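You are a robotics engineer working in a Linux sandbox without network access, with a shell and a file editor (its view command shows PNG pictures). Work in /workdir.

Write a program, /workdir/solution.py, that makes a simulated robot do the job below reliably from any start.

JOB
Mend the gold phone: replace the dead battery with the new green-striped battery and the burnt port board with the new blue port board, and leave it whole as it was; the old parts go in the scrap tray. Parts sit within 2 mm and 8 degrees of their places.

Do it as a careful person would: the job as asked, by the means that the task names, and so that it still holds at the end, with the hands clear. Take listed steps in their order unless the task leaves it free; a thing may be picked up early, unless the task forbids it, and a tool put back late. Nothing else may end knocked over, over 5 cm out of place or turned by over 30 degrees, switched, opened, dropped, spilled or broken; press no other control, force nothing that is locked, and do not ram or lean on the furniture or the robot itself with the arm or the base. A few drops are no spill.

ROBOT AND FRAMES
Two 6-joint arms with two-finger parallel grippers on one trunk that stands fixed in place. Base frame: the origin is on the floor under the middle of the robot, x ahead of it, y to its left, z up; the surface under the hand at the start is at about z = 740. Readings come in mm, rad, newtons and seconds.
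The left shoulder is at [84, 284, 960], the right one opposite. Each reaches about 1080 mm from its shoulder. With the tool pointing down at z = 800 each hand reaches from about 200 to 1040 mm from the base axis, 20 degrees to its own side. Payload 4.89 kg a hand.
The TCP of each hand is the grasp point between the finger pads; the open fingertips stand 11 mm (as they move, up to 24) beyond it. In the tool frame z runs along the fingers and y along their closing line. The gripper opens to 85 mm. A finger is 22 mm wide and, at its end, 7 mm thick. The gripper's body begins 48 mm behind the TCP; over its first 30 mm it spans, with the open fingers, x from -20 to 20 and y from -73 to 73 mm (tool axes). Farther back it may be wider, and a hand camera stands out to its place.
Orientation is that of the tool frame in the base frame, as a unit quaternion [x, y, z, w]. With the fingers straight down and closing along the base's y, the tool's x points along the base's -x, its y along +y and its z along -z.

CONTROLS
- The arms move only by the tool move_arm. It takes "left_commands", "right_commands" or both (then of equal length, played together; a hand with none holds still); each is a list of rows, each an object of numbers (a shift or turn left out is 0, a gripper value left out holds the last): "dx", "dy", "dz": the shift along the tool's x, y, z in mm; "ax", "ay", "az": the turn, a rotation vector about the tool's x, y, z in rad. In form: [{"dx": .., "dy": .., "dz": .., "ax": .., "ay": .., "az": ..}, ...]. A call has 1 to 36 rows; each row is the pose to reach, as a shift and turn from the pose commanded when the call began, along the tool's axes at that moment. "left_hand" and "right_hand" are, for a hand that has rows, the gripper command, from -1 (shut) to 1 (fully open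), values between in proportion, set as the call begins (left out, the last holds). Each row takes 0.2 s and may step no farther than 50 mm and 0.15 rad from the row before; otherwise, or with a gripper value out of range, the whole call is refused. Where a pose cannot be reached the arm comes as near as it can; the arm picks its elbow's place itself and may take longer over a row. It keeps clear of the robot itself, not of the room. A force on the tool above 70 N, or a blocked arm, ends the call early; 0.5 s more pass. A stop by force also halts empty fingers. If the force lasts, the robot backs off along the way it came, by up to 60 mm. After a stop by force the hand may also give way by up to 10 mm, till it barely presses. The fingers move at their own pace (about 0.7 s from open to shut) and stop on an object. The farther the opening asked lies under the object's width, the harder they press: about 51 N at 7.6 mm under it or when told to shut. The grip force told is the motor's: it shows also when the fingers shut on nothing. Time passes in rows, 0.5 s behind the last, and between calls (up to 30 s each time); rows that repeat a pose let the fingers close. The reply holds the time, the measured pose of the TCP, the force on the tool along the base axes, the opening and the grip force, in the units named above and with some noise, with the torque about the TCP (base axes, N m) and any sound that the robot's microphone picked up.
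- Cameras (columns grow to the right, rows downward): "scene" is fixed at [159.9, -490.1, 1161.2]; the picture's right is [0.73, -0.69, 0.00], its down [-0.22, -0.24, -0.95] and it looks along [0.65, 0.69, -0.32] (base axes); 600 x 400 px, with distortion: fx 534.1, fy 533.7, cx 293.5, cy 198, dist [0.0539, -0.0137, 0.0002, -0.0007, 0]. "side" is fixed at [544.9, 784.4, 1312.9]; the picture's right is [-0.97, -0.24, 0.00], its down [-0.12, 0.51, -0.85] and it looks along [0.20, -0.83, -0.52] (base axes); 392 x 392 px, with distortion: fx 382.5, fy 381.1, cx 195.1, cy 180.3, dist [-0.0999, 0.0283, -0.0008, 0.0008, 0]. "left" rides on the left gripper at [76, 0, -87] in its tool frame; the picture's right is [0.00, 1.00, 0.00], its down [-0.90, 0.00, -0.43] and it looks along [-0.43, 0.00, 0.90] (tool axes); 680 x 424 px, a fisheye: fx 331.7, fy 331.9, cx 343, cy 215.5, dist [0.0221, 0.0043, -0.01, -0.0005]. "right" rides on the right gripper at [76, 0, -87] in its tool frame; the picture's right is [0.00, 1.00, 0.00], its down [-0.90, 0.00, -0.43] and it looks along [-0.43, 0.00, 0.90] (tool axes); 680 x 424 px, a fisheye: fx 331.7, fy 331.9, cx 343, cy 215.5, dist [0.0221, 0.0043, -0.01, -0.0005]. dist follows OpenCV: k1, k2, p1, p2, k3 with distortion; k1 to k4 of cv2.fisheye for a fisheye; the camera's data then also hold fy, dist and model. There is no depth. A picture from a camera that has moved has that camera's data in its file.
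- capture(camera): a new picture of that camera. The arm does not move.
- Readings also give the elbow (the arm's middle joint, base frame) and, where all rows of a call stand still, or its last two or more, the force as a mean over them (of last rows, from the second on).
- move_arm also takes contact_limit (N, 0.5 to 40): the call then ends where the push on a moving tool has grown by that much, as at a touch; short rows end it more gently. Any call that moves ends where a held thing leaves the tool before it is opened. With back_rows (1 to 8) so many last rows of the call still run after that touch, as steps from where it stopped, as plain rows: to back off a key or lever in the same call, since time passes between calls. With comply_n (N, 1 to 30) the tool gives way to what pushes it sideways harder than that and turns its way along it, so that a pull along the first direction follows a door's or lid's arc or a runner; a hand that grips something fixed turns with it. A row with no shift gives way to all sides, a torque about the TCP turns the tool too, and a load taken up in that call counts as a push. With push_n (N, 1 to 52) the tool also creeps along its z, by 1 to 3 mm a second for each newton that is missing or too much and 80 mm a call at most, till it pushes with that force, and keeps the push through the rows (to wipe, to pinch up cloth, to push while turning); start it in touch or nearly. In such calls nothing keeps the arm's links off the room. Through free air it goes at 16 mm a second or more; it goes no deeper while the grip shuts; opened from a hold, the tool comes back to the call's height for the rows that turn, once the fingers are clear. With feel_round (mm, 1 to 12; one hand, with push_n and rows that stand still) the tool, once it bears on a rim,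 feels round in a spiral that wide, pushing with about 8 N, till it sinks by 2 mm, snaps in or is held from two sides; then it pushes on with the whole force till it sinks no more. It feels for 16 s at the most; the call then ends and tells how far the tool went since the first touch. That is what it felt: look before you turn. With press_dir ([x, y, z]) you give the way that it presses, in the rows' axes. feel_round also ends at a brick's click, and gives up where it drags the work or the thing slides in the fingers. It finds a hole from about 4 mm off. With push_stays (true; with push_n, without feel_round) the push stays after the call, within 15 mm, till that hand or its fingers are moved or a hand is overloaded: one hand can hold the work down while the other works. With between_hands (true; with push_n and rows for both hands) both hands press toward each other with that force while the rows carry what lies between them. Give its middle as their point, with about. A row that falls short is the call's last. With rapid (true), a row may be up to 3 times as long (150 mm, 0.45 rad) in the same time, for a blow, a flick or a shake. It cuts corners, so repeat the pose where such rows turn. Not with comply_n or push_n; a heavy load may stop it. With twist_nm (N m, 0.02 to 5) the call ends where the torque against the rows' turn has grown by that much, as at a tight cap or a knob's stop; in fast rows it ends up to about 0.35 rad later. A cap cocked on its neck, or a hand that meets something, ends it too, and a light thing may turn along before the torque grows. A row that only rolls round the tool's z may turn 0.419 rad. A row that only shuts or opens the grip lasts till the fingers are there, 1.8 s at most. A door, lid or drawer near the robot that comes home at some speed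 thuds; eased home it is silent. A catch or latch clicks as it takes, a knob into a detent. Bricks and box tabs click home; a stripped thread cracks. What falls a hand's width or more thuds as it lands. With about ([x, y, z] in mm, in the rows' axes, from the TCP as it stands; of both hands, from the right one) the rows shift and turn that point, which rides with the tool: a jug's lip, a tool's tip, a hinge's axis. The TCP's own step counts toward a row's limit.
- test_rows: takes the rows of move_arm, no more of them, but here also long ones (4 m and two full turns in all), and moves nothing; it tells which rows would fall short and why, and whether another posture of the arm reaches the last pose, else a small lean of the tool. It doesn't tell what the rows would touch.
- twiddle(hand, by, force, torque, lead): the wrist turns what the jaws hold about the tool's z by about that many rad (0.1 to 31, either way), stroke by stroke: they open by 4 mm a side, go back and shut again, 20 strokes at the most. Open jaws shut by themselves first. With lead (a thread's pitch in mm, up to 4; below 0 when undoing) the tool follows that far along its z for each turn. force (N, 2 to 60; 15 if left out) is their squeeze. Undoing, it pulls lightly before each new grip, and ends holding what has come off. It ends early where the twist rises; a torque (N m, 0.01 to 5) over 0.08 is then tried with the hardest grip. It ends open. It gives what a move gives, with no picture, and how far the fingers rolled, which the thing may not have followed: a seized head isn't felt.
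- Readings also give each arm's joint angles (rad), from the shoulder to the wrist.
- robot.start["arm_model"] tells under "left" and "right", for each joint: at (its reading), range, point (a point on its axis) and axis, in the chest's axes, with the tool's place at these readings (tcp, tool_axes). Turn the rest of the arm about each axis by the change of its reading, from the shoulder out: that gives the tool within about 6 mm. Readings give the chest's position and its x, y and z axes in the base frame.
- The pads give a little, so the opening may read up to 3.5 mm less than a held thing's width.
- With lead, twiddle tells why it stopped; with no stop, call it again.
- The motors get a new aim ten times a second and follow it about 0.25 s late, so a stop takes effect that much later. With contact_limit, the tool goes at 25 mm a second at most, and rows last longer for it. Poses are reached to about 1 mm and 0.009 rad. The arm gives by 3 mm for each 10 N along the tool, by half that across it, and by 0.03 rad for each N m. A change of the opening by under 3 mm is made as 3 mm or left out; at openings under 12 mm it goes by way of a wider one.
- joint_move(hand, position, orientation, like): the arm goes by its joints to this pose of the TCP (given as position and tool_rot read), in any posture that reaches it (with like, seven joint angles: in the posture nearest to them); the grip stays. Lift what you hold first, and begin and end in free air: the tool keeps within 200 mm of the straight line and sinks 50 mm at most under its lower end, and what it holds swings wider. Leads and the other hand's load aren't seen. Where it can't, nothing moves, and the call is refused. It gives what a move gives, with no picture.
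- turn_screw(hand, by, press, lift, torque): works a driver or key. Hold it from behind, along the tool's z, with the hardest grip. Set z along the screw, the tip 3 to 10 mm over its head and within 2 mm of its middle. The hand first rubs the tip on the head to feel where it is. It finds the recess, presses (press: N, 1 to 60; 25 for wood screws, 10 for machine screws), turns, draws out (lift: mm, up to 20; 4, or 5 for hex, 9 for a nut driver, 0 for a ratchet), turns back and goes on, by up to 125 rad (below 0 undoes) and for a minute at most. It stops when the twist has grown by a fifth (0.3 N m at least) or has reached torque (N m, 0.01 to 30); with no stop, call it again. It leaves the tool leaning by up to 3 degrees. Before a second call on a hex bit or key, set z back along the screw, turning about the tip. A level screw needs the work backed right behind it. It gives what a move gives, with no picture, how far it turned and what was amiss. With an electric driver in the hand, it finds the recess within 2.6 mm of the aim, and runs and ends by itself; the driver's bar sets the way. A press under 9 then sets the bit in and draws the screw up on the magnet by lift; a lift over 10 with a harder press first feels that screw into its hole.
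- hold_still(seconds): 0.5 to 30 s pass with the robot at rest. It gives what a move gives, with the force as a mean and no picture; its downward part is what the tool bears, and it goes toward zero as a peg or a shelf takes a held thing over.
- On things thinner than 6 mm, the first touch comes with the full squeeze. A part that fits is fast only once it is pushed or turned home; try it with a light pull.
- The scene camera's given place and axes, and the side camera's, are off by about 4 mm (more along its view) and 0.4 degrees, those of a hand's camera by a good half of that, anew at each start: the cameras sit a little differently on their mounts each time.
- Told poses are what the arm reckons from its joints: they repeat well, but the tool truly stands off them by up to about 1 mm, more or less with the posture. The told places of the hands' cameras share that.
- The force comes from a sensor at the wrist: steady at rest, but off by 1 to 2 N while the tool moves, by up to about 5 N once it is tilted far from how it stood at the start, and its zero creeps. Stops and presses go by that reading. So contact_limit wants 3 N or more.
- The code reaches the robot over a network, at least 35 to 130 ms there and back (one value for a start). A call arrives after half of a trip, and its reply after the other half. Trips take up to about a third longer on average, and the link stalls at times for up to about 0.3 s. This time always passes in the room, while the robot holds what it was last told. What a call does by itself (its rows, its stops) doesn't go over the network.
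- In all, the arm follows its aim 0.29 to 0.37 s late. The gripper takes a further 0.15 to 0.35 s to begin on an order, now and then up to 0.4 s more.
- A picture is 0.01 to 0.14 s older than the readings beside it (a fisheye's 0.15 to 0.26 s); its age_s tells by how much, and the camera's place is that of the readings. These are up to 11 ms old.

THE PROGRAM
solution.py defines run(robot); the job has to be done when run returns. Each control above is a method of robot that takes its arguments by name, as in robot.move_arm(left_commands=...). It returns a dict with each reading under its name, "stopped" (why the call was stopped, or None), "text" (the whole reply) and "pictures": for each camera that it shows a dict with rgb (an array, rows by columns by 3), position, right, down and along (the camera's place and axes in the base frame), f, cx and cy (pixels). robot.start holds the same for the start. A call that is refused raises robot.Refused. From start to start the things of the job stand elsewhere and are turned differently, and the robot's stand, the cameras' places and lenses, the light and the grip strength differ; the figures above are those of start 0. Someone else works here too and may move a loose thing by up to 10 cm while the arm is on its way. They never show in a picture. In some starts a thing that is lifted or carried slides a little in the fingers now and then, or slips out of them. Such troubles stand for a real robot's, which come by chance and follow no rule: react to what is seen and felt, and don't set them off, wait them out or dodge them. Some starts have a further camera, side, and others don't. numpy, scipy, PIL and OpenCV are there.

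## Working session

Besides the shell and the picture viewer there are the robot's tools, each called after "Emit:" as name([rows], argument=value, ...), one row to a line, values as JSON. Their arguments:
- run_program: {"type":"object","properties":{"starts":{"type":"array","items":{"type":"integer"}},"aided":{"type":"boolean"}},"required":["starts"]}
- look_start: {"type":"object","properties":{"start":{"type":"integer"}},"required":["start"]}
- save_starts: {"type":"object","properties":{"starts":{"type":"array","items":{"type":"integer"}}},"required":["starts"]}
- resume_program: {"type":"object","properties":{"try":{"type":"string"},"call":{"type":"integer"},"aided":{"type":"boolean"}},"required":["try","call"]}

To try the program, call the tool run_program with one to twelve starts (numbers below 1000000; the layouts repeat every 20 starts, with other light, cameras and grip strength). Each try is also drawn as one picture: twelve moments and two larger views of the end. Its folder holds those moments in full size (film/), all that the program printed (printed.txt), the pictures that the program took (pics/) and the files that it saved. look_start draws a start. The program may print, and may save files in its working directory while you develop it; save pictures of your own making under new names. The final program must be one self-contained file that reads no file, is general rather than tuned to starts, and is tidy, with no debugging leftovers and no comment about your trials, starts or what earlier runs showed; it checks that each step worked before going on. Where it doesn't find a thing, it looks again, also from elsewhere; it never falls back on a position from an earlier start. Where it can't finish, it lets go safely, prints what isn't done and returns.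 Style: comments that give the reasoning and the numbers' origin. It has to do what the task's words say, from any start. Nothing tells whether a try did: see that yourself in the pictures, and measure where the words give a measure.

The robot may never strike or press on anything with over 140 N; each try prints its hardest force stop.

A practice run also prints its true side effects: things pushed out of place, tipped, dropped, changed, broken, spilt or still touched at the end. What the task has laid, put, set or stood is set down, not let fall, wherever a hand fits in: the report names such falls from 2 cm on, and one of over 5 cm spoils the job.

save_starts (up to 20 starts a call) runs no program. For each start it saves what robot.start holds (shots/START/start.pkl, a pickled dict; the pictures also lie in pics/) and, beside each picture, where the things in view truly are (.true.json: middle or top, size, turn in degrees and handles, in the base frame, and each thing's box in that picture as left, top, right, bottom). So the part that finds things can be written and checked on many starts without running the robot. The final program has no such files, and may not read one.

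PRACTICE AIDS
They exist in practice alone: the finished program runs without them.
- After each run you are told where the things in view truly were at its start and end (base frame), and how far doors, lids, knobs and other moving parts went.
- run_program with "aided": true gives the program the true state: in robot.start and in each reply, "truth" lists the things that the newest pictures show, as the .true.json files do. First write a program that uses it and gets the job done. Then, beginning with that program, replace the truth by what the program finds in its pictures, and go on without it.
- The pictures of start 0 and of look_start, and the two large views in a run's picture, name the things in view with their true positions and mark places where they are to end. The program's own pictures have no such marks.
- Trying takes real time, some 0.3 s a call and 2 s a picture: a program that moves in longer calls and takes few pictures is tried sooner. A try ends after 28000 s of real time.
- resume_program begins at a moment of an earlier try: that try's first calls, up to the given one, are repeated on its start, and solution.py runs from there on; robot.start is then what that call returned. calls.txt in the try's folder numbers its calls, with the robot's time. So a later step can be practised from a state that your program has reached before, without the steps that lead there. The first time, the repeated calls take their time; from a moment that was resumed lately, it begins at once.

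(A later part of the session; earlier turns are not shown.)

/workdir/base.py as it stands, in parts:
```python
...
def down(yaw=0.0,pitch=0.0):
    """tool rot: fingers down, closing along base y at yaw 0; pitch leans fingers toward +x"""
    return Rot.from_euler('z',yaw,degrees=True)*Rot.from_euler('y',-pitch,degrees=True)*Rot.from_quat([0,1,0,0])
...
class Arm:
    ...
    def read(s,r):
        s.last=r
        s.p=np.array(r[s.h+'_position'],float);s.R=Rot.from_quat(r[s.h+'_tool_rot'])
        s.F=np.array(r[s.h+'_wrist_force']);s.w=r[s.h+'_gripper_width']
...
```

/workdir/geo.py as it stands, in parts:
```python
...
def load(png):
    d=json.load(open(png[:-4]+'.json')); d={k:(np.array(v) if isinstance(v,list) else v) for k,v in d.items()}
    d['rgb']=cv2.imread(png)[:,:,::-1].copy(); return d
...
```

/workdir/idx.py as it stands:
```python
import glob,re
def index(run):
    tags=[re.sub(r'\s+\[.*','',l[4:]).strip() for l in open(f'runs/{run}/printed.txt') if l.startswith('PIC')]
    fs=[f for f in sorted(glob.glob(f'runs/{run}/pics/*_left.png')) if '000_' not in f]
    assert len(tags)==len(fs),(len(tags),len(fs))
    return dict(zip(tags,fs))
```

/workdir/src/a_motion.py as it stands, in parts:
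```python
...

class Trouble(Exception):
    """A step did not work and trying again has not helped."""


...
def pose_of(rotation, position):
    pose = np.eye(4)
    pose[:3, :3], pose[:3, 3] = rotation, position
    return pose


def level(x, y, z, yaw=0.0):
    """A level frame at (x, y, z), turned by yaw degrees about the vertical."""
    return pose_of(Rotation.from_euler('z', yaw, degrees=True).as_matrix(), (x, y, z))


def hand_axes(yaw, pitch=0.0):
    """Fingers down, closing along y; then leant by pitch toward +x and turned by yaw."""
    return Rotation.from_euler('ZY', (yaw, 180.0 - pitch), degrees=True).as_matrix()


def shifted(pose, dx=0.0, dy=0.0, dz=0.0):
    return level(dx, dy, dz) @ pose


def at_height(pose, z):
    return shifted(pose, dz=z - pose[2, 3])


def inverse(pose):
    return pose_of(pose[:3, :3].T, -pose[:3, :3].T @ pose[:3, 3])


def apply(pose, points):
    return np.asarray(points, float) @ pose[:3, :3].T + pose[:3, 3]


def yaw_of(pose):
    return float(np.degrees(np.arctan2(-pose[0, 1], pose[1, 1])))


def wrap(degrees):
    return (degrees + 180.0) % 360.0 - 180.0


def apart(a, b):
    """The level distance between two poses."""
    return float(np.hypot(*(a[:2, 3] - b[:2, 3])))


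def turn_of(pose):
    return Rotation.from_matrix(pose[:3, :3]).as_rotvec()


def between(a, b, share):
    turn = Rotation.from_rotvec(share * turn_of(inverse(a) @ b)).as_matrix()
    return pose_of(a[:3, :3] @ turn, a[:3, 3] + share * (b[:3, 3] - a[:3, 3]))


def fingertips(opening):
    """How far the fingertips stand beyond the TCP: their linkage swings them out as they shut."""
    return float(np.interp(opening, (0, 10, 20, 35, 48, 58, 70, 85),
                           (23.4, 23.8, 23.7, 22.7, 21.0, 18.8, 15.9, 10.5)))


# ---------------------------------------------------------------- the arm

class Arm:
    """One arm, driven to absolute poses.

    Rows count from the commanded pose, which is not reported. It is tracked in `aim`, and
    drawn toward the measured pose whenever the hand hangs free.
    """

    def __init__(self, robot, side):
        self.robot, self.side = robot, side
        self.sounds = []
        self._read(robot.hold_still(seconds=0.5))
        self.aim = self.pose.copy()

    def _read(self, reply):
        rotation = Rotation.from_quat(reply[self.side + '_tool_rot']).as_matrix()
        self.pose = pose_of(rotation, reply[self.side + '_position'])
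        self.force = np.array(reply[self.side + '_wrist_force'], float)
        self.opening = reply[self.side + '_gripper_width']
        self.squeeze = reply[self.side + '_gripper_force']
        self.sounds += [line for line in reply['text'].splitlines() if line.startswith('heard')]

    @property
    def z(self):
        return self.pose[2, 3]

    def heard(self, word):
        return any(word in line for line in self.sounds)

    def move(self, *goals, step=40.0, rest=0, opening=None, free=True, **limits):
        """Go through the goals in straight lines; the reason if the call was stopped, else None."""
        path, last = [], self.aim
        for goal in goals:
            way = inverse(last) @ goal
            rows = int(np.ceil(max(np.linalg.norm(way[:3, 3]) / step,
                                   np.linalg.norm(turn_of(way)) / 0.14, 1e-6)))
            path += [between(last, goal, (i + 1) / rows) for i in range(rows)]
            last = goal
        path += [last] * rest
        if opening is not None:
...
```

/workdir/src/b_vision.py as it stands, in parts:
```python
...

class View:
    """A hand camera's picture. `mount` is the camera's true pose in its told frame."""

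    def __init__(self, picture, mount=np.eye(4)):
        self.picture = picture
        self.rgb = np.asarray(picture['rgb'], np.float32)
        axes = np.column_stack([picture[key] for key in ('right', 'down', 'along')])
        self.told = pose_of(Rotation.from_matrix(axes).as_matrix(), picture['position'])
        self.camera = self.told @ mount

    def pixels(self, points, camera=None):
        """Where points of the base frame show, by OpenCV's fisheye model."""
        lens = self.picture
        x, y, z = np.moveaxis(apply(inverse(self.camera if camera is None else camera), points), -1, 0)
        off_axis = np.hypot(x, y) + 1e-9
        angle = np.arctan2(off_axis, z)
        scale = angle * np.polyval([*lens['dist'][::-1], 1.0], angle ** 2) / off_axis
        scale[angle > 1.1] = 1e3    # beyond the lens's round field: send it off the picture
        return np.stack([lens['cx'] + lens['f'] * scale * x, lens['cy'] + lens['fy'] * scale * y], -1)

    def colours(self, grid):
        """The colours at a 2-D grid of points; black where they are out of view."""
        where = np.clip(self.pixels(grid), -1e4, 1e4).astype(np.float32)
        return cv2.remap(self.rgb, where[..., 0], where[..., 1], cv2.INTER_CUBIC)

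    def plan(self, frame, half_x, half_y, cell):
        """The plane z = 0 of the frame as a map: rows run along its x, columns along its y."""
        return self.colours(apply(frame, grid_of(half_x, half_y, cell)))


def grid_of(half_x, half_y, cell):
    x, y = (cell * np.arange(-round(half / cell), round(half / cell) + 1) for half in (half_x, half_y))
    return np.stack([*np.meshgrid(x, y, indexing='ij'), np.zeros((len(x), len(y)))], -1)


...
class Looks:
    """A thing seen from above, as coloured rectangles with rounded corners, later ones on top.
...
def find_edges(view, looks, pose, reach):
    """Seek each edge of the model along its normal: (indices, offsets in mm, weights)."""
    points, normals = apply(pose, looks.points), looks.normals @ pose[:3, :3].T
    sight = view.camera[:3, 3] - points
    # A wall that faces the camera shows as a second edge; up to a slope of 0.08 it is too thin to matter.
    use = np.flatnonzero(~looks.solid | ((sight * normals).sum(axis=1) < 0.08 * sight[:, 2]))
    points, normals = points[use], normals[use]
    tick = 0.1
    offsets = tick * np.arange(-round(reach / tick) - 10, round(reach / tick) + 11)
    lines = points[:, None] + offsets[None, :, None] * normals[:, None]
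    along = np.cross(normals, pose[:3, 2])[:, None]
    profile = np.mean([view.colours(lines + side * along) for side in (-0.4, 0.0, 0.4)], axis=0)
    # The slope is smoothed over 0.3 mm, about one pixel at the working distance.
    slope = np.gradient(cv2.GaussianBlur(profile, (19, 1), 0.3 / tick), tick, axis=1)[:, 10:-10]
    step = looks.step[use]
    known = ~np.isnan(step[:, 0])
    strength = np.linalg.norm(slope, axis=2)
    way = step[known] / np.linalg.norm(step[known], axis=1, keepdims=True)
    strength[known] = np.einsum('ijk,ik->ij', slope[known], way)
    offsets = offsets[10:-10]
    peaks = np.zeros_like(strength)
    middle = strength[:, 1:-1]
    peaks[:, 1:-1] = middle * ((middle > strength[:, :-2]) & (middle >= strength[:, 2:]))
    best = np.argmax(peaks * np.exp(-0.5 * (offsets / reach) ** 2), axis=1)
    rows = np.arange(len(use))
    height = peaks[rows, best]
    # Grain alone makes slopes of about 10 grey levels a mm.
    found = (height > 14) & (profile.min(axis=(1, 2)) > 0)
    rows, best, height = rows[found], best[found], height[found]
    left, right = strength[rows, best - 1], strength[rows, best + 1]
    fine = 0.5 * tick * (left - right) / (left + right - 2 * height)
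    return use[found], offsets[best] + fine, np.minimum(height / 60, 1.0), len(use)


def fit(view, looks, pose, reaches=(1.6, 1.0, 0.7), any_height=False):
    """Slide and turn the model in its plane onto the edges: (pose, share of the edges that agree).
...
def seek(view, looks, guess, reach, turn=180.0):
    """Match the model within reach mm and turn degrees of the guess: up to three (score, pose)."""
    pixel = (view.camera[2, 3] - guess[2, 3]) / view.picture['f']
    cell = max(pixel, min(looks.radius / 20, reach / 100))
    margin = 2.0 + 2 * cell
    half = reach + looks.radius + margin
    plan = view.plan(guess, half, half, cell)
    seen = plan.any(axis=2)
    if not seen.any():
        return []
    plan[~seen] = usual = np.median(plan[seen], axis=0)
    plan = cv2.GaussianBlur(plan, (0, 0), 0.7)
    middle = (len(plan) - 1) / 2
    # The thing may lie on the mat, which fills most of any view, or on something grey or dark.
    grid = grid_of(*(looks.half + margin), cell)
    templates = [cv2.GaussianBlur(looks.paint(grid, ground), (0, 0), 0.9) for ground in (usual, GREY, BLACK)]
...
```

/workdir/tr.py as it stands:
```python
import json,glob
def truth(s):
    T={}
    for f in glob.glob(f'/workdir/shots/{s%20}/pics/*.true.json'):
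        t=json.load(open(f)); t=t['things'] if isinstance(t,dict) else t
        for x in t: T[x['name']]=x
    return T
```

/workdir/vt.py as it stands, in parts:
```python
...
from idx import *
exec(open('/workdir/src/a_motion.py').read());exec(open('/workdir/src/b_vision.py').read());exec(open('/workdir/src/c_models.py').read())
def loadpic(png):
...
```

View /workdir/tmp/m.png

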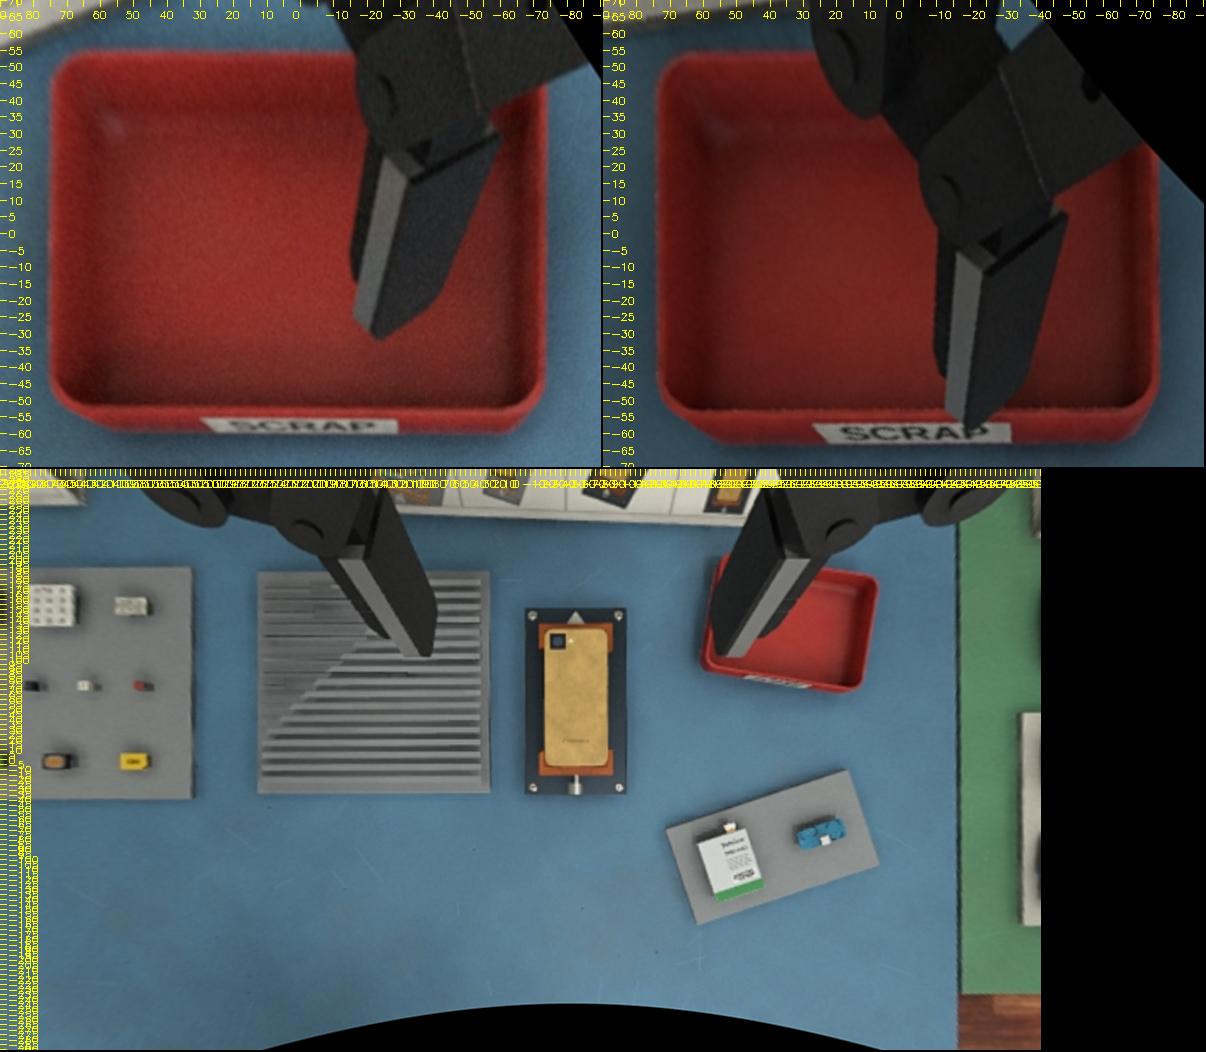

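```bash
cd /workdir; grep -n "tray" -B2 -A2 runs/022_start0/printed.txt | head; sed -n 1,30p runs/022_start0/calls.txt | cut -c1-250; python - <<'EOF'
import pickle,numpy as np
from tr import truth
d=pickle.load(open('shots/0/start.pkl','rb'));print(d['arm_model']['left'])
for s in range(20):
    T=truth(s);t=T['scrap tray'];b=T['blue port board'];g=T['green-striped battery']
    print(s,t['centre'][:2],t['yaw']+90,round(np.hypot(t['centre'][0]-84,t['centre'][1]-284)),b['centre'][:2],b['yaw']+90,round(np.hypot(b['centre'][0]-84,b['centre'][1]-284)),g['centre'][:2])
EOF
```

```text
4-PIC blue port board  [690.9 -70.9 785.6]
5-PIC blue port board 90  [ 642.8 -105.2  785.4]
6:PIC tray  [730.  -93.5 813.4]
7-PIC closed 0  [781.5 146.5 794.9]
8-PIC closed 90  [739.  188.8 795. ]
1 1.1 s hold_still
2 2.2 s hold_still
3 4.7 s move_arm
4 7.2 s move_arm
5 7.3 s capture
6 10.3 s move_arm
7 10.4 s capture
8 14.4 s move_arm
9 14.5 s capture
10 18.5 s move_arm
11 18.6 s capture
12 22.5 s move_arm
13 22.6 s capture
14 24.6 s move_arm
15 24.7 s capture
16 28.1 s move_arm
17 28.2 s capture
18 32.1 s move_arm
19 32.2 s capture
20 36.2 s move_arm
21 36.3 s capture
22 40.3 s move_arm
23 40.4 s capture
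24 42.5 s move_arm
25 42.6 s capture
26 46.6 s move_arm
27 46.7 s capture
28 48.5 s move_arm
29 48.6 s capture
30 49.6 s move_arm
{'at': [-0.17279, 0.27157, 0.0, 1.44688, 1.71705, 1.56713, -0.17349], 'range': [[-2.96706, 2.96706], [-1.65806, 1.95477], [0.0, 0.0], [0.03491, 2.86234], [-1.15192, 4.76475], [-2.96706, 2.96706], [-3.05433, 3.05433]], 'point': [[60.0, 420.0, 0.0], [83.7, 284.1, 0.0], [83.7, 284.1, 0.0], [173.5, 432.7, 409.4], [555.5, 499.4, 351.7], [577.3, 374.3, 351.7], [675.8, 391.1, 251.6]], 'axis': [[0.0, 0.0, -1.0], [-0.172, 0.9851, 0.0], [0.0, 0.0, 0.0], [-0.172, 0.9851, 0.0], [0.172, -0.9851, 0.0], [0.9851, 0.172, -0.0014], [0.0007, 0.0039, 1.0]], 'slides': [False, False, False, False, False, False, False], 'tcp': [675.7, 390.6, 109.6], 'tool_axes': [[-1.0, 0.0007, 0.0007], [0.0007, 1.0, -0.0039], [-0.0007, -0.0039, -1.0]]}
0 [825.0, -62.0] -22.0 818 [650.0, -64.0] -10.0 664 [670.0, 27.0]Traceback (most recent call last):
  File "<stdin>", line 5, in <module>
KeyError: 'scrap tray'
```

```bash
cd /workdir; cat > ik.py <<'EOF'
from vt import *
import pickle
def model(side,s=0):
    d=pickle.load(open(f'/workdir/shots/{s}/start.pkl','rb'));return d['arm_model'][side]
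def fk(m,q):
    T=np.eye(4)
    for a,p,ax,qq in zip(m['at'],m['point'],m['axis'],q):
        R=Rotation.from_rotvec(np.array(ax)*(qq-a)).as_matrix();T=T@pose_of(R,np.array(p)-R@p)
    return shifted(T@pose_of(np.array(m['tool_axes']).T,m['tcp']),dz=960)
def ik(m,goal):
    lo,hi=np.array(m['range']).T;hi=hi+1e-6
    def res(q):
        e=inverse(goal)@fk(m,q);return np.r_[e[:3,3],300*turn_of(e)]
    r=least_squares(res,np.clip(m['at'],lo+1e-8,hi-1e-8),bounds=(lo,hi));return r.x,np.linalg.norm(r.fun)
if __name__=='__main__':
    m=model('left')
    for pitch in (-20,0,10,20,30):
      for yaw in (-90,-30,0,45,90):
        o=[]
        for y in (-150,-80,0,100,250):
            lo,hi=600,1150
            for _ in range(8):
                x=(lo+hi)/2;q,e=ik(m,pose_of(hand_axes(yaw,pitch),(x,y,770)))
                if e<.5 and q[3]>.15:lo=x
                else:hi=x
            o.append(round(lo))
        print(pitch,yaw,o)
EOF
python ik.py; python - <<'EOF'
import numpy as np
from tr import truth
for s in range(20):
    T=truth(s);t=T.get('scrap tray');b=T.get('blue port board')
    print(s,t and (t['centre'][:2],t['yaw']+90,round(np.hypot(t['centre'][0]-60,t['centre'][1]-420))),b and (b['centre'][:2],b['yaw']+90,round(np.hypot(b['centre'][0]-60,b['centre'][1]-420))))
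EOF
```

```text
Still running in the background as job /tmp/bash_jobs.1000/324e2659ab34 (pid 3694).
```

```bash
cd /workdir; cat /tmp/bash_jobs.1000/324e2659ab34/stdout /tmp/bash_jobs.1000/324e2659ab34/stderr; ls /tmp/bash_jobs.1000/324e2659ab34/
```

```text
-20 -90 [671, 738, 798, 856, 916]
-20 -30 [637, 695, 748, 800, 849]
-20 0 [662, 714, 759, 804, 856]
-20 45 [733, 776, 813, 849, 886]
-20 90 [808, 847, 884, 918, 948]
0 -90 [748, 802, 847, 892, 944]
0 -30 [748, 800, 847, 892, 944]
0 0 [748, 800, 847, 890, 944]
0 45 [748, 800, 847, 890, 944]
0 90 [750, 802, 847, 892, 942]
10 -90 [780, 826, 866, 905, 948]
10 -30 [800, 849, 892, 935, 982]
10 0 [789, 841, 888, 933, 985]
10 45 [753, 811, 860, 909, 954]
10 90 [712, 772, 823, 875, 924]
20 -90 [808, 847, 884, 918, 948]
20 -30 [845, 890, 933, 974, 1015]
20 0 [826, 877, 924, 972, 1021]
20 45 [757, 817, 871, 924, 978]
20 90 [671, 738, 798, 856, 914]
30 -90 [830, 864, 899, 924, 950]
30 -30 [881, 929, 970, 1008, 1043]
30 0 [858, 907, 957, 1002, 1055]
30 45 [757, 821, 879, 937, 995]
30 90 [626, 701, 768, 834, 903]
0 ([825.0, -62.0], -22.0, 904) ([650.0, -64.0], -10.0, 763)
1 None ([546.0, 10.0], -22.0, 636)
2 ([819.0, -62.0], -11.0, 899) ([607.0, -102.0], -16.0, 756)
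3 None ([632.0, -103.0], 19.0, 775)
4 ([815.0, 6.0], 4.0, 861) ([667.0, -64.0], 22.0, 776)
5 ([782.0, 19.0], -2.0, 826) ([637.0, -17.0], -4.0, 724)
6 ([867.0, -56.0], -2.0, 937) ([673.0, -111.0], -2.0, 811)
7 ([822.0, -73.0], -15.0, 908) ([625.0, -74.0], -22.0, 751)
8 ([769.0, -37.0], -17.0, 844) ([565.0, -42.0], -9.0, 684)
9 ([798.0, -30.0], 2.0, 864) ([655.0, -117.0], -7.0, 801)
10 None ([704.0, -69.0], 9.0, 809)
11 ([789.0, 109.0], 2.0, 793) ([653.0, -6.0], 6.0, 730)
12 None ([561.0, -61.0], -35.0, 695)
13 ([799.0, -51.0], -3.0, 876) ([664.0, -64.0], 7.0, 774)
14 None ([646.0, -59.0], 25.0, 757)
15 ([796.0, -13.0], -12.0, 854) ([635.0, -70.0], 32.0, 755)
16 ([811.0, -56.0], -10.0, 889) ([609.0, -89.0], 18.0, 749)
17 ([768.0, -75.0], 7.0, 864) ([612.0, -74.0], -1.0, 741)
18 ([815.0, -84.0], 34.0, 908) ([598.0, -17.0], 3.0, 693)
19 ([781.0, -82.0], 6.0, 879) ([560.0, -80.0], -33.0, 707)
pid
rc
stderr
stdout
waiter
```

```bash
cd /workdir; python - <<'EOF'
s=open('src/a_motion.py').read()
a=s.index('# ---------------------------------------------------------------- the arm')
new='''# ---------------------------------------------------------------- the arm

class Arm:
    """One arm, driven to absolute poses.

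    Rows count from the commanded pose, which is not reported. It is tracked in `aim`, and
    drawn toward the measured pose while the hand hangs free, which also works off friction.
    """

    def __init__(self, robot, side):
        self.robot, self.side = robot, side
        self.sounds = []
        self._read(robot.hold_still(seconds=0.5))
        self.aim = self.pose.copy()
        self.foot = np.array(robot.start['arm_model'][side]['point'][0][:2], float)

    def _read(self, reply):
        rotation = Rotation.from_quat(reply[self.side + '_tool_rot']).as_matrix()
        self.pose = pose_of(rotation, reply[self.side + '_position'])
        self.force = np.array(reply[self.side + '_wrist_force'], float)  # DEV
        self.opening = reply[self.side + '_gripper_width']
        self.sounds += [line for line in reply['text'].splitlines() if line.startswith('heard')]

    @property
    def z(self):
        return self.pose[2, 3]

    def heard(self, word):
        return any(word in line for line in self.sounds)

    def overreach(self, pose):
        """By how many mm the pose is too far out, and the level direction in which."""
        # By the arm model the wrist is 242 mm behind the TCP and gets 895 mm from the first axis.
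        way = apply(pose, (0, 0, -242))[:2] - self.foot
        distance = np.linalg.norm(way)
        return distance - 875.0, way / distance

    def move(self, *goals, step=40.0, rest=0, opening=None, heed=0.4, **limits):
        """Go through the goals in straight lines; the reason if the call was stopped, else None.

        `heed` is the share of the remaining error that the next move makes up for; 0 in contact.
        """
        path, last = [], self.aim
        for goal in goals:
            way = inverse(last) @ goal
            rows = int(np.ceil(max(np.linalg.norm(way[:3, 3]) / step,
                                   np.linalg.norm(turn_of(way)) / 0.14, 1e-6)))
            path += [between(last, goal, (i + 1) / rows) for i in range(rows)]
            last = goal
        path += [last] * rest
        if opening is not None:
            limits[self.side + '_hand'] = float(np.clip(opening / 42.5 - 1.0, -1.0, 1.0))
        for first in range(0, len(path), 36):
            leg = path[first:first + 36]
            rows = [dict(zip(('dx', 'dy', 'dz', 'ax', 'ay', 'az'),
                             map(float, (*way[:3, 3], *turn_of(way)))))
                    for way in (inverse(self.aim) @ pose for pose in leg)]
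            reply = self.robot.move_arm(**{self.side + '_commands': rows}, **limits)
            self._read(reply)
            trace(self, reply, leg, limits)  # DEV
            if reply['stopped'] or 'out of reach' in reply['text']:
                self.aim = self.pose.copy()
                return reply['stopped'] or 'out of reach'
            self.aim = between(leg[-1], self.pose, heed)
        return None

    def set_opening(self, opening):
        return self.move(self.aim, opening=opening, rest=2, heed=0.0)
'''
s=s[:a]+new
s=s.replace('''class Trouble(Exception):
    """A step did not work and trying again has not helped."""
''','''class Mishap(Exception):
    """A step did not work this time."""


class Trouble(Exception):
    """A step did not work, and trying again has not helped."""
''')
open('src/a_motion.py','w').write(s)

s=open('src/b_vision.py').read()
a=s.index('class View:');b=s.index('    def pixels(')
s=s[:a]+'''def told_pose(picture):
    axes = np.column_stack([picture[key] for key in ('right', 'down', 'along')])
    return pose_of(Rotation.from_matrix(axes).as_matrix(), picture['position'])


class View:
    """A hand camera's picture with the fingers blanked out (NaN).

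    `eye` is the camera's told pose in the tool frame, `mount` its true pose in its told frame.
    """

    def __init__(self, picture, eye, mount, opening):
        self.picture = picture
        self.told = told_pose(picture)
        self.camera = self.told @ mount
        self.tool = self.told @ inverse(eye)
        self.rgb = np.array(picture['rgb'], np.float32)
        tip = fingertips(opening)
        # A finger as (half width, distance from its pad's face, z): pad, knuckle and outer link.
        finger = [(11, 0, tip), (11, 7, tip), (11, 0, tip - 37), (14, 16, tip - 20),
                  (20, 0, -48), (20, 36, tip - 42), (20, 50, -60)]
        for side in (-1, 1):
            corners = [(x, side * (opening / 2 + y), z) for half, y, z in finger for x in (-half, half)]
            outline = cv2.convexHull(np.int32(np.round(self.pixels(apply(self.tool, corners)).clip(-2e3, 2e3))))
            cv2.fillConvexPoly(self.rgb, outline, (np.nan,) * 3)

'''+s[b:]
s=s.replace('''        """The colours at a 2-D grid of points; black where they are out of view."""''','''        """The colours at a 2-D grid of points; NaN where they are out of view."""''')
s=s.replace("where[..., 1], cv2.INTER_CUBIC)","where[..., 1], cv2.INTER_CUBIC, borderValue=(np.nan,) * 3)")
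s=s.replace('''    # The slope is smoothed over 0.3 mm''','''    seen = np.isfinite(profile).all(axis=(1, 2))
    if not seen.any():
        return use[seen], np.zeros(0), np.zeros(0), len(use)
    sought, use, profile = max(seen.sum(), len(use) / 2), use[seen], profile[seen]
    # The slope is smoothed over 0.3 mm''')
s=s.replace("found = (height > 14) & (profile.min(axis=(1, 2)) > 0)","found = height > 14")
s=s.replace("np.minimum(height / 60, 1.0), len(use)","np.minimum(height / 60, 1.0), sought")
s=s.replace('''"""Seek each edge of the model along its normal: (indices, offsets in mm, weights)."""''','''"""Seek each edge of the model along its normal: (indices, offsets in mm, weights, how many were sought)."""''')
s=s.replace("seen = plan.any(axis=2)","seen = np.isfinite(plan).all(axis=2)")
s+='''

def recognise(view, looks, guess, reach, turn=180.0, any_height=False):
    """The thing's exact pose, if both its picture and its edges bear the model out; else None."""
    for score, rough in seek(view, looks, guess, reach, turn):
        pose, share = fit(view, looks, rough, (3.0, 1.6, 1.0, 0.7), any_height)
        note('   recognise', round(float(score), 2), round(share, 2), np.round(pose[:3, 3], 1), round(yaw_of(pose), 1))  # DEV
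        if score > 0.5 and share > 0.45 and score + share > 1.35:
            return pose
    return None


def calibrate(views, looks, poses, height):
    """The camera's mount and the thing's pose that explain all views at once.

    `poses` are the thing's poses as each view has them with the told mount, which is some
    millimetres off. The views differ in yaw and pitch, so that this error shows differently in
    each; the thing's height is known by touch.
    """
    start = at_height(poses[0], height)

    def model(x):
        return (pose_of(Rotation.from_rotvec(x[3:6] / 100).as_matrix(), x[:3]),
                start @ level(x[6], x[7], 0.0, x[8]))

    def misses(x):
        mount, pose = model(x)
        # The last terms are the mount's stated scatter: about 3 mm and 0.005 rad.
        return np.concatenate([weight * ((view.pixels(apply(pose, points), view.told @ mount) - spots) * across).sum(axis=1)
                               for view, points, spots, across, weight in edges] + [x[:3] / 3, x[3:6] / 0.5])

    x = np.zeros(9)
    for _ in range(3):
        edges = []
        for view, pose in zip(views, poses):
            index, offset, weight, _ = find_edges(view, looks, fit(view, looks, pose)[0], 0.7)
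            found = apply(fit(view, looks, pose)[0], looks.points[index] + offset[:, None] * looks.normals[index])
            spots = view.pixels(found)
            across = view.pixels(found + 0.1 * np.cross(looks.normals[index], (0, 0, 1)) @ pose[:3, :3].T) - spots
            across = across[:, ::-1] * (-1, 1) / np.linalg.norm(across, axis=1, keepdims=True)
            edges.append((view, looks.points[index], spots, across, weight))
        x = least_squares(misses, x, loss='soft_l1', f_scale=0.5).x
        mount, pose = model(x)
        for view in views:
            view.camera = view.told @ mount
        poses = [pose] * len(views)
    note('calibrate', np.round(x, 2), np.median(np.abs(misses(x))))  # DEV
    return mount, pose
'''
open('src/b_vision.py','w').write(s)
EOF
cat > src/c_parts.py <<'EOF'


# ---------------------------------------------------------------- the phone's parts

BENCH = 740.0           # told; the touch on the phone corrects it
CRUISE = BENCH + 66     # TCP height at which fingertips and a held part clear jig and tray by 10 mm
FARTHEST = 800.0        # the leaflet stands behind the work, so looks are taken from no farther out

GOLD, BLACK, DARK, GREY = (195, 155, 85), (35, 35, 38), (62, 62, 62), (120, 120, 115)
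WHITE, STEEL, ORANGE = (215, 218, 212), (190, 190, 180), (210, 145, 65)
GREEN, BLUE, BROWN, RED = (75, 155, 88), (60, 140, 180), (85, 72, 52), (150, 40, 38)


class Part:
    """A part of this phone model. Its frame is the middle of its top, x toward the camera end.

    seat: its frame in that of the shell. thickness: how high it lies on a flat surface.
    pinch: (x, y, depth under its top) of the fingertips. width, gap: between the jaws, and
    how much wider they may stand in the phone. turn, lean: the hand's yaw and pitch against it.
    rides: how far over its seat it lies on its clips before it is pressed; 0 if it has none.
    """

    def __init__(self, name, looks, seat=(0, 0, 0), thickness=0.0, pinch=(0, 0, 0), width=0.0, gap=0.0,
                 turn=0.0, lean=0.0, rides=0.0):
        self.name, self.looks, self.seat, self.thickness = name, looks, level(*seat), thickness
        self.depth, self.width, self.opening, self.turn, self.rides = pinch[2], width, width + gap, turn, rides
        axes = hand_axes(turn, lean)
        # A leaning hand pinches with the lower corners of its pads, which are 22 mm wide.
        corner = (11 * np.sign(lean), 0, fingertips(width))
        self.grip = pose_of(axes, np.multiply(pinch, (1, 1, -1)) - axes @ corner)


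def battery(name, body, stripe, prints, stains):
    text = [(18, 22, -20, 3, GREY), (10, 14, -20, 3, GREY), (-14.5, -9, -19, 1, GREY)]
    looks = Looks([(-30, 30, -24, 24, body)], [(-29.7, -20, -23.7, 23.7, stripe), *prints],
                  [(30, 33, -15, -7, ORANGE), *text, *stains])
    return Part(name, looks, (-6, 0, -3.8), 4.7, (2, 0, 3.7), 48, 6)


def board(name, looks):
    # The plate is too thin to pinch, so the board is taken by its socket.
    return Part(name, looks, (-48.8, 0, -3.4), 4.9, (-5.2, -5, 3.7), 8.8, 5.2, turn=-90, lean=-10)


SHELL = Part('gold back shell', Looks([(-63, 63, -29, 29, GOLD, 0, 7)], [(44.5, 59, 9, 24, BLACK, 0, 2)]),
             (0, 0, 0), 8.3, (0, 0, 6.5), 58, 10, rides=1.3)
SPEAKER = Part('loudspeaker', Looks([(-8.5, 8.5, -23, 23, DARK, 0, 2.5)],
                                    [(-5, 5, 3.3, 19.3, STEEL, 0, 3.5), (-3.6, 3.6, 4.7, 17.9, DARK, 0, 2.2)],
                                    [(-1, 1.6, -19, -1, GREY)]),
               (-49, 0, -1.15), 5.5, (0, 0, 4.3), 46, 8, rides=1.3)
GUARD = Part('board guard', Looks([(-13.3, 0.3, -24, 24, DARK), (-13.3, 13.3, -24, 10.5, DARK)],
                                  [(0.7, 9.7, -20.3, -10.8, WHITE), (9, 10.2, -5.8, 7.2, GOLD),
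                                   (1.5, 10.2, -5.8, -4.6, GOLD), (1.5, 2.7, -5.8, 5.4, GOLD),
                                   (-3.2, 2.7, 4.2, 5.4, GOLD)],
                                  [(2.2, 8.2, -18.8, -12.3, GREY)]),
             (45, 0, -1.15), 5.5, (0, 0, 4.3), 48, 8, rides=1.3)
RETAINER = Part('steel retainer', Looks([(-4, 4, -22.5, 22.5, STEEL)], [],
                                        [(-3, -1, 19.5, 21.5, DARK, 0, 1), (-3, -1, -21.5, -19.5, DARK, 0, 1)]),
                (31.2, 1.4, -2.3), 4.5, (7.5, 0, 3.3), 45, 8, rides=1.3)
RIBBON = Part('ribbon bridge', Looks([(33.5, 40.5, -7, 7, DARK, -0.5), (-40.5, -33.5, -7, 7, DARK, -0.5),
                                      (-36.3, 36.3, -6.1, 6.1, ORANGE)], [],
                                     [(23.5, 26.5, -3, 3, WHITE), (26.5, 29.5, -1.6, 1.6, WHITE)]),
              (-6.3, 12, -3.0), 4.1, (0, -2.5, 3.7), 81, 4, turn=-90, lean=-15, rides=1.3)
MOTOR = Part('buzzer motor', Looks([(-7, 7, -5, 5, WHITE)], [(-2.9, 2.9, -2.9, 2.9, DARK)]),
             (-48.8, -12.8, -3.2), 4.1, (0, -3.5, 3.1), 14, 5, turn=-90)
OLD_BATTERY = battery('dead battery', DARK, GREY, [(-16.6, -8, -20.7, 2.7, WHITE)], [(-2, 6, -12, -4, RED)])
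NEW_BATTERY = battery('green-striped battery', WHITE, GREEN, [], [])
OLD_BOARD = board('burnt port board', Looks([(-9.5, 9.5, -23, 23, BROWN, -3.7, 2.5)], [],
                                            [(-9.5, 4, -11, 11, BLACK, -3.7, 5), (-9.5, -1, -4.4, 4.4, BROWN)]))
NEW_BOARD = board('blue port board', Looks([(-9.5, 9.5, -23, 23, BLUE, -3.7, 2.5), (-9.5, -1, -4.2, 4.2, WHITE)]))
TRAY = Part('scrap tray', Looks([(-54.5, 54.5, -74.5, 74.5, RED, 0, 12)]), thickness=25.0)
EOF
cat > src/d_job.py <<'EOF'


# ---------------------------------------------------------------- the job

# Where the camera looks down from when it searches: (x, y, the hand's yaw). Each covers about
# 300 mm around it; the yaws differ so that the fingers hide different things.
LOOKOUTS = ((680, 130, 90), (600, 200, 0), (640, -60, 90), (560, 420, 0), (780, 330, 90), (520, 20, 0))
# Where to try next when a part lands on the rim of its seat, which catches it from about 1 mm off.
NUDGES = ((0, 0), (0.9, 0), (-0.9, 0), (0, 0.9), (0, -0.9), (1.2, 1.2), (-1.2, 1.2), (-1.2, -1.2), (1.2, -1.2))


class Repair:
    """The left arm does the work; only it reaches the phone, the spares and the tray alike."""

    def __init__(self, robot):
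        self.robot = robot
        self.arm = Arm(robot, 'left')
        self.eye = inverse(self.arm.pose) @ told_pose(robot.capture(camera='left')['pictures']['left'])
        self.mount = np.eye(4)
        self.bench = BENCH
        self.phone = None       # the frame of the closed shell
        self.places = {}        # where each thing was last seen, or let go
        self.seats = {}         # each part's pose in the whole phone
        self.part = None        # what the hand holds
        self.held = None        # its pose in the tool frame

    # ------------------------------------------------------------ moving

    def move(self, *goals, **how):
        """Move; True if a touch ended it. Any other stop is a mishap."""
        stop = self.arm.move(*goals, **how)
        if self.part and (self.arm.opening < self.part.width - 4 or 'left the tool' in (stop or '')):
            part, self.part = self.part, None
            self.places[part] = self.arm.pose @ self.held
            raise Mishap(f'the {part.name} slipped out of the fingers')
        if stop and not ('contact_limit' in how and 'contact' in stop):
            raise Mishap(f'the arm was stopped: {stop}')
        return bool(stop)

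    def travel(self, goal, opening=None):
        """Up, across and down. Loads go no higher than they must, in case they slip."""
        here = self.arm.aim
        up, over = at_height(here, max(here[2, 3], CRUISE)), at_height(goal, max(goal[2, 3], CRUISE))
        # The wrist cannot roll through a yaw of 180 degrees, so a wide turn goes by way of its middle.
        half_way = pose_of(hand_axes((yaw_of(up) + yaw_of(over)) / 2), (up[:3, 3] + over[:3, 3]) / 2)
        across = [half_way, over] if abs(yaw_of(up) - yaw_of(over)) > 150 else [over]
        # A corner is given twice, or the arm would cut it.
        self.move(up, up, *across, over, goal, rest=2, opening=opening)

    def lift(self, by):
        self.move(shifted(self.arm.aim, dz=by), rest=1)

    def lower(self, goal, beyond):
        """Come down till something touches or the hand is `beyond` mm under the goal: its height over it.

        The first stages each take out most of the error that friction leaves in the arm's pose.
        """
        for above in (7.0, 5.0, 3.5):
            if self.arm.z > goal[2, 3] + above - 1:
                if self.move(shifted(goal, dz=above), step=4, heed=0.7, contact_limit=5):
                    self.lift(2)
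                    break
        self.move(shifted(goal, dz=-beyond), step=0.5, heed=0.0, contact_limit=3)
        note('   lower', np.round(self.arm.pose[:3, 3] - goal[:3, 3], 2), np.round(np.degrees(turn_of(self.arm.pose @ inverse(goal))), 2), self.arm.force)  # DEV
        return self.arm.z - goal[2, 3]

    def feel(self, part, pose):
        """Touch the middle of the part with shut fingertips, and stay there: its pose at that height."""
        goal = pose @ pose_of(hand_axes(part.turn), (0, 0, fingertips(0)))
        if apart(self.arm.aim, goal) > 3 or self.arm.opening > 3:
            self.travel(at_height(goal, CRUISE), opening=0)
        return shifted(pose, dz=self.lower(goal, pose[2, 3] - self.bench + 4))

    # ------------------------------------------------------------ looking

    def look(self):
        picture = self.robot.capture(camera='left')['pictures']['left']
        log_picture(self)  # DEV
        return View(picture, self.eye, self.mount, self.arm.opening)

    def look_down(self, x, y, height, yaw, pitch=-20.0):
        """A picture from over (x, y). The camera looks 25 degrees ahead of the fingers, so they lean back."""
        for axes in (hand_axes(wrap(yaw), pitch), hand_axes(90, pitch)):
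            goal = pose_of(axes, (min(x, FARTHEST), y, BENCH + height) - axes @ self.eye[:3, 3])
            excess, outward = self.arm.overreach(goal)
            if excess < 0:
                break
        self.travel(shifted(goal, *(-max(excess, 0) * outward)), opening=85)
        return self.look()

    def look_closely(self, part, guess):
        """The part's pose if it is at the guess or within the 10 cm that it may have been moved."""
        looks = part.looks
        for _ in range(3):
            view = self.look_down(*guess[:2, 3], max(165, 2.6 * looks.radius), yaw_of(guess) + part.turn)
            pose = recognise(view, looks, guess, 10, 20, any_height=True)
            if pose is not None:
                return pose
            # It may lie on the mat, on a rest or on the jig; a match bears about 6 mm of error in height.
            for raised in (0, 12, 24):
                pose = recognise(view, looks, at_height(guess, self.bench + part.thickness + raised), 120, any_height=True)
                if pose is not None:
                    break
            else:
                return None
            guess = pose
        return None

    def find(self, part):
        """The part's pose: sought where it was last, then from the lookouts."""
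        note('find', part.name)  # DEV
        last = self.places.get(part)
        pose = None if last is None else self.look_closely(part, last)
        for x, y, yaw in LOOKOUTS:
            if pose is not None:
                break
            view = self.look_down(x, y, 340, yaw)
            middle = level(x, y, self.bench + part.thickness + 10, 0 if last is None else yaw_of(last))
            for score, guess in seek(view, part.looks, middle, 280):
                note('   lookout', round(float(score), 2), np.round(guess[:3, 3]), round(yaw_of(guess)))  # DEV
                if pose is None and score > 0.55 and guess[0, 3] < FARTHEST + 130:
                    pose = self.look_closely(part, guess)
        if pose is None:
            raise Trouble(f'the {part.name} is nowhere to be seen')
        self.places[part] = pose
        return pose

    def survey_phone(self):
        """Find the phone, feel its height and calibrate the hand's camera on it."""
        rough = self.feel(SHELL, self.find(SHELL))
        views, poses = [], []
        for back, aside, yaw, pitch in ((0, 0, 90, -20), (0, 0, 0, -20), (50, 0, 0, 0), (0, 0, -90, -20), (0, 50, -90, 0)):
            view = self.look_down(*apply(rough, (-back, aside, 0))[:2], 160, yaw_of(rough) + yaw, pitch)
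            pose = recognise(view, SHELL.looks, rough, 12, 6, any_height=True)
            if pose is not None:
                views.append(view)
                poses.append(pose)
        if len(views) < 4:
            raise Mishap('the phone could not be measured')
        self.mount, self.phone = calibrate(views, SHELL.looks, poses, rough[2, 3])
        self.bench = rough[2, 3] - 31.3    # jig and phone stand that high
        self.places[SHELL] = self.phone
        note('STATE', self.mount.tolist(), self.phone.tolist(), self.eye.tolist())  # DEV

    def free_spot(self, part):
        """A place for the part on bare mat, between the robot and the jig, with room for the fingers."""
        area = at_height(self.phone @ level(-200, 150, 0), self.bench)
        cell, half = 3.0, (105, 240)
        view = self.look_down(*apply(area, (20, 0, 0))[:2], 300, yaw_of(area))
        plan = np.nan_to_num(view.plan(area, *half, cell))
        # The mat is told by its hue, which the arm's shadow leaves alone; scratches are filtered out.
        hue = cv2.medianBlur(plan / (plan.sum(axis=2, keepdims=True) + 1), 3)
        bare = np.uint8(np.abs(hue - np.median(hue, axis=(0, 1))).sum(axis=2) < 0.08)
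        footprint = np.ones(2 * np.int32((part.looks.half + 15) / cell) + 1, np.uint8)
        room = cell * cv2.distanceTransform(cv2.erode(bare, footprint, borderValue=0), cv2.DIST_L2, 5)
        if not room.any():
            raise Trouble(f'there is no room on the mat for the {part.name}')
        spots = apply(area, grid_of(*half, cell))
        way = np.linalg.norm(spots - self.phone[:3, 3], axis=2)
        best = np.argmax(np.where(room > 0, np.minimum(room, 25) - 0.05 * way, -np.inf))
        return level(*spots.reshape(-1, 3)[best], yaw_of(area))

    # ------------------------------------------------------------ handling

    def take(self, part):
        """Find the part, feel how high it lies, grip it, note how it sits in the hand and lift it."""
        pose = self.find(part)
        seat = self.phone @ part.seat
        built_in = part not in self.seats and apart(pose, seat) < 2.5
        pose = self.feel(part, seat if built_in else pose)
        note('felt', part.name, np.round(pose[:3, 3], 2), 'over table seat', round(pose[2, 3] - seat[2, 3], 2), 'over bench', round(pose[2, 3] - self.bench, 2))  # DEV
        self.lift(8)
        self.move(shifted(pose @ part.grip, dz=part.depth + 6), rest=4, opening=part.opening)
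        seen, share = fit(self.look(), part.looks, pose)
        log_fit('hover', part, pose, seen, share)  # DEV
        if share < 0.35:
            raise Mishap(f'the {part.name} is not where it was a moment ago')
        if built_in:
            self.seats[part] = pose
        else:
            pose = seen
        if part.depth - self.lower(pose @ part.grip, 0.2) < 2.5:
            raise Mishap(f'something keeps the fingers from the {part.name}')
        self.arm.set_opening(0)
        note('   width', self.arm.opening)  # DEV
        if abs(self.arm.opening - part.width) > 2.5:
            self.arm.set_opening(part.opening)
            raise Mishap(f'the fingers missed the {part.name}')
        view = self.look()
        seen, share = fit(view, part.looks, pose)
        log_fit('gripped', part, pose, seen, share)  # DEV
        self.part, self.held = part, inverse(view.tool) @ (pose if built_in else seen)
        note('   held', np.round((self.held @ part.grip)[:3, 3], 2), np.round(np.degrees(turn_of(self.held @ part.grip)), 2))  # DEV
        # Clips let go at up to 40 N, by when the arm has given 14 mm and more.
        self.arm.sounds.clear()
        self.move(shifted(self.arm.aim, dz=22 if part.rides and built_in else 12), step=2, heed=0.0)
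        note('   pulled', self.arm.sounds, self.arm.force, np.round(self.arm.pose[:3, 3] - view.tool[:3, 3], 1))  # DEV

    def release(self):
        part, self.part = self.part, None
        self.places[part] = self.arm.pose @ self.held
        self.arm.set_opening(part.opening)
        self.lift(12)

    def set_down(self, spot, give_way=False):
        """Put the held part on the surface at the spot, by touch."""
        pose = shifted(spot, dz=self.part.thickness)
        goal = pose @ inverse(self.held)
        excess, outward = self.arm.overreach(goal)
        if excess > 0:
            # The hand leans out to get there; the part then touches with one edge first.
            lean = Rotation.from_rotvec(min(excess / 220, 0.6) * np.array([outward[1], -outward[0], 0]))
            goal = pose_of(lean.as_matrix() @ pose[:3, :3], pose[:3, 3]) @ inverse(self.held)
        self.travel(at_height(goal, CRUISE + max(excess, 0) / 8))
        height = self.lower(goal, 10)
        if give_way and height > 10 + max(excess, 0) / 8:
            raise Mishap(f'something is in the way under the {self.part.name}')
        self.release()

    def scrap(self, tray, along):
        """Lay the held part in the tray, `along` mm from its middle, and see that it lies there."""
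        part = self.part
        # The tray's floor is 21 mm under its rim. The jaws open along the tray's length.
        self.set_down(at_height(tray, self.bench + 4) @ level(-5, along, 0, -part.turn), give_way=True)
        if not self.in_tray(part):
            raise Mishap(f'the {part.name} is not in the tray')

    def in_tray(self, part):
        inside = inverse(self.find(TRAY)) @ self.find(part)
        return bool(np.all(np.abs(inside[:2, 3]) < TRAY.looks.half - 10))

    def insert(self, seat):
        """Lower the held part into its seat, let go, and press it home if it has clips."""
        part = self.part
        self.travel(shifted(seat @ inverse(self.held), dz=10))
        view = self.look()
        expected = view.tool @ self.held
        seen, share = fit(view, part.looks, expected)
        log_fit('carried', part, expected, seen, share)  # DEV
        if share < 0.35 or apart(seen, expected) > 0.9 or abs(wrap(yaw_of(seen) - yaw_of(expected))) > 2.5:
            raise Mishap(f'the {part.name} has slid in the fingers')
        self.arm.sounds.clear()
        for x, y in NUDGES:
            if self.lower(seat @ level(x, y, 0) @ inverse(self.held), 2) < part.rides + 0.55:
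                break
            self.lift(4)
        else:
            raise Mishap(f'the {part.name} does not drop into its seat')
        if part.rides:
            # Enough for the light clips, and well under the 27 N at which a part slides up in the jaws.
            self.move(shifted(self.arm.aim, dz=-10), step=0.5, heed=0.0, contact_limit=10)
            note('   pressed held', np.round((self.arm.pose @ self.held)[:3, 3] - seat[:3, 3], 2), self.arm.force, self.arm.sounds)  # DEV
            self.move(self.arm.pose, heed=0.0)
        self.release()
        pose = self.find(part)
        log_fit('placed', part, seat, pose, 1)  # DEV
        if apart(pose, seat) > 1.5 or abs(wrap(yaw_of(pose) - yaw_of(seat))) > 4:
            raise Mishap(f'the {part.name} lies askew')
        self.press_home(part, seat)

    def press_home(self, part, seat):
        """Press harder and harder till the clips snap; the part must then lie as low as it did before."""
        height = self.feel(part, seat)[2, 3] - seat[2, 3]
        note('   proud', part.name, round(height, 2), self.arm.sounds)  # DEV
        if part.rides and not self.arm.heard('snap'):
            for _ in range(4):      # 4 x 14 N: push fits take up to 45 N
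                self.move(shifted(self.arm.aim, dz=-14), step=0.5, heed=0.0, contact_limit=14)
                note('   press', np.round(self.arm.z - fingertips(0) - seat[2, 3], 2), self.arm.force, self.arm.sounds)  # DEV
                if self.arm.heard('snap'):
                    break
            self.move(shifted(self.arm.pose, dz=5), step=4)
            height = self.feel(part, seat)[2, 3] - seat[2, 3]
            note('   proud', part.name, round(height, 2), self.arm.sounds)  # DEV
        self.lift(12)
        if height > 0.6:
            raise Mishap(f'the {part.name} stands {height:.1f} mm proud')

    def bring(self, part, put):
        """Take the part and put it somewhere; after a mishap, lay it on the mat and begin anew."""
        note('=====', part.name)  # DEV
        for _ in range(6):
            spot = self.free_spot(part)
            try:
                return put(spot)
            except Mishap as mishap:
                print(f'{mishap}; trying again')
                self.recover(spot)
        raise Trouble(f'the {part.name} could not be put in its place')

    def recover(self, spot):
        try:
            self.lift(10)
            if self.part:
                self.set_down(spot)
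        except Mishap as mishap:
            print(mishap)

    # ------------------------------------------------------------ the steps

    def take_off(self, part):
        def put(spot):
            self.take(part)
            self.set_down(spot)
        self.places[part] = self.phone @ part.seat
        self.bring(part, put)

    def throw_out(self, part, along):
        def put(_):
            tray = self.find(TRAY)
            self.take(part)
            self.scrap(tray, along)
        self.places.setdefault(part, self.phone @ part.seat)
        self.bring(part, put)

    def put_in(self, part, seat):
        def put(_):
            self.take(part)
            self.insert(seat)
        self.seats[part] = seat
        self.bring(part, put)


def run(robot):
    Arm(robot, 'right').move(pose_of(hand_axes(0), (500, -500, 1050)))
    job = Repair(robot)
    job.survey_phone()
    for thing in (NEW_BATTERY, NEW_BOARD, TRAY):
        job.find(thing)
    for part in (SHELL, SPEAKER, GUARD, RETAINER, RIBBON):
        job.take_off(part)
    job.throw_out(OLD_BATTERY, -14)
    job.take_off(MOTOR)
    job.throw_out(OLD_BOARD, 46)
    job.put_in(NEW_BOARD, job.seats[OLD_BOARD])
    job.put_in(MOTOR, job.seats[MOTOR])
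    job.put_in(NEW_BATTERY, job.seats[OLD_BATTERY])
    for part in (RIBBON, RETAINER, GUARD, SPEAKER, SHELL):
        job.put_in(part, job.seats[part])
    job.travel(pose_of(hand_axes(0), (560, 300, 1000)), opening=85)
EOF
cat > src/dev.py <<'EOF'


# DEV-BEGIN
VERBOSE = False
np.set_printoptions(suppress=True, linewidth=200)
COUNT = dict(pic=0)
def note(*a): print(*a)
def trace(arm, reply, leg, limits):
    if VERBOSE or (reply['stopped'] and 'contact' not in reply['stopped']) or 'out of reach' in reply['text'] or 'thud' in reply['text']:
        print('    mv', reply.get('time'), np.round(leg[-1][:3, 3], 1), '->', reply[arm.side + '_position'], 'F', arm.force, 'w', arm.opening, limits, reply['stopped'] or '', [l for l in reply['text'].splitlines() if l.startswith('heard')])
def log_picture(job):
    COUNT['pic'] += 1
    print('PIC', COUNT['pic'], job.arm.opening, np.round(job.arm.pose[:3, 3], 1))
def log_fit(tag, part, a, b, share):
    d = inverse(a) @ b
    print('   FIT', tag, '|', part.name, '|', np.round(d[:3, 3], 2), round(yaw_of(d), 2), round(share, 2), '| at', [round(float(v), 2) for v in (*a[:3, 3], yaw_of(a))])
# DEV-END
EOF
cat > build.sh <<'EOF'
#!/bin/bash
cd /workdir
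cat src/a_motion.py src/dev.py src/b_vision.py src/c_parts.py src/d_job.py > solution.py
python -c "import ast;ast.parse(open('solution.py').read())"
EOF
chmod +x build.sh; ./build.sh; grep -rh "stopped\|contact" runs/02*/printed.txt runs/01*/printed.txt | sed 's/.*} //' | cut -c1-200 | sort | uniq -c | sort -rn | head
```

```text
      3  []
      2    >> stopped in row 9 (left hand): the force on the tool changed by as much as was asked; the commanded pose now li
      2    >> stopped in row 1 (left hand): the held thing left the tool; the commanded pose is now the measured one
      1    >> stopped in row 4 (left hand): the force on the tool changed by as much as was asked; the commanded pose now li
      1    >> stopped in row 2 (left hand): the held thing left the tool; the commanded pose is now the measured one
      1    >> stopped in row 13 (left hand): the force on the tool changed by as much as was asked; the commanded pose now l
      1    >> stopped in row 11 (left hand): the force on the tool changed by as much as was asked; the commanded pose now l
```

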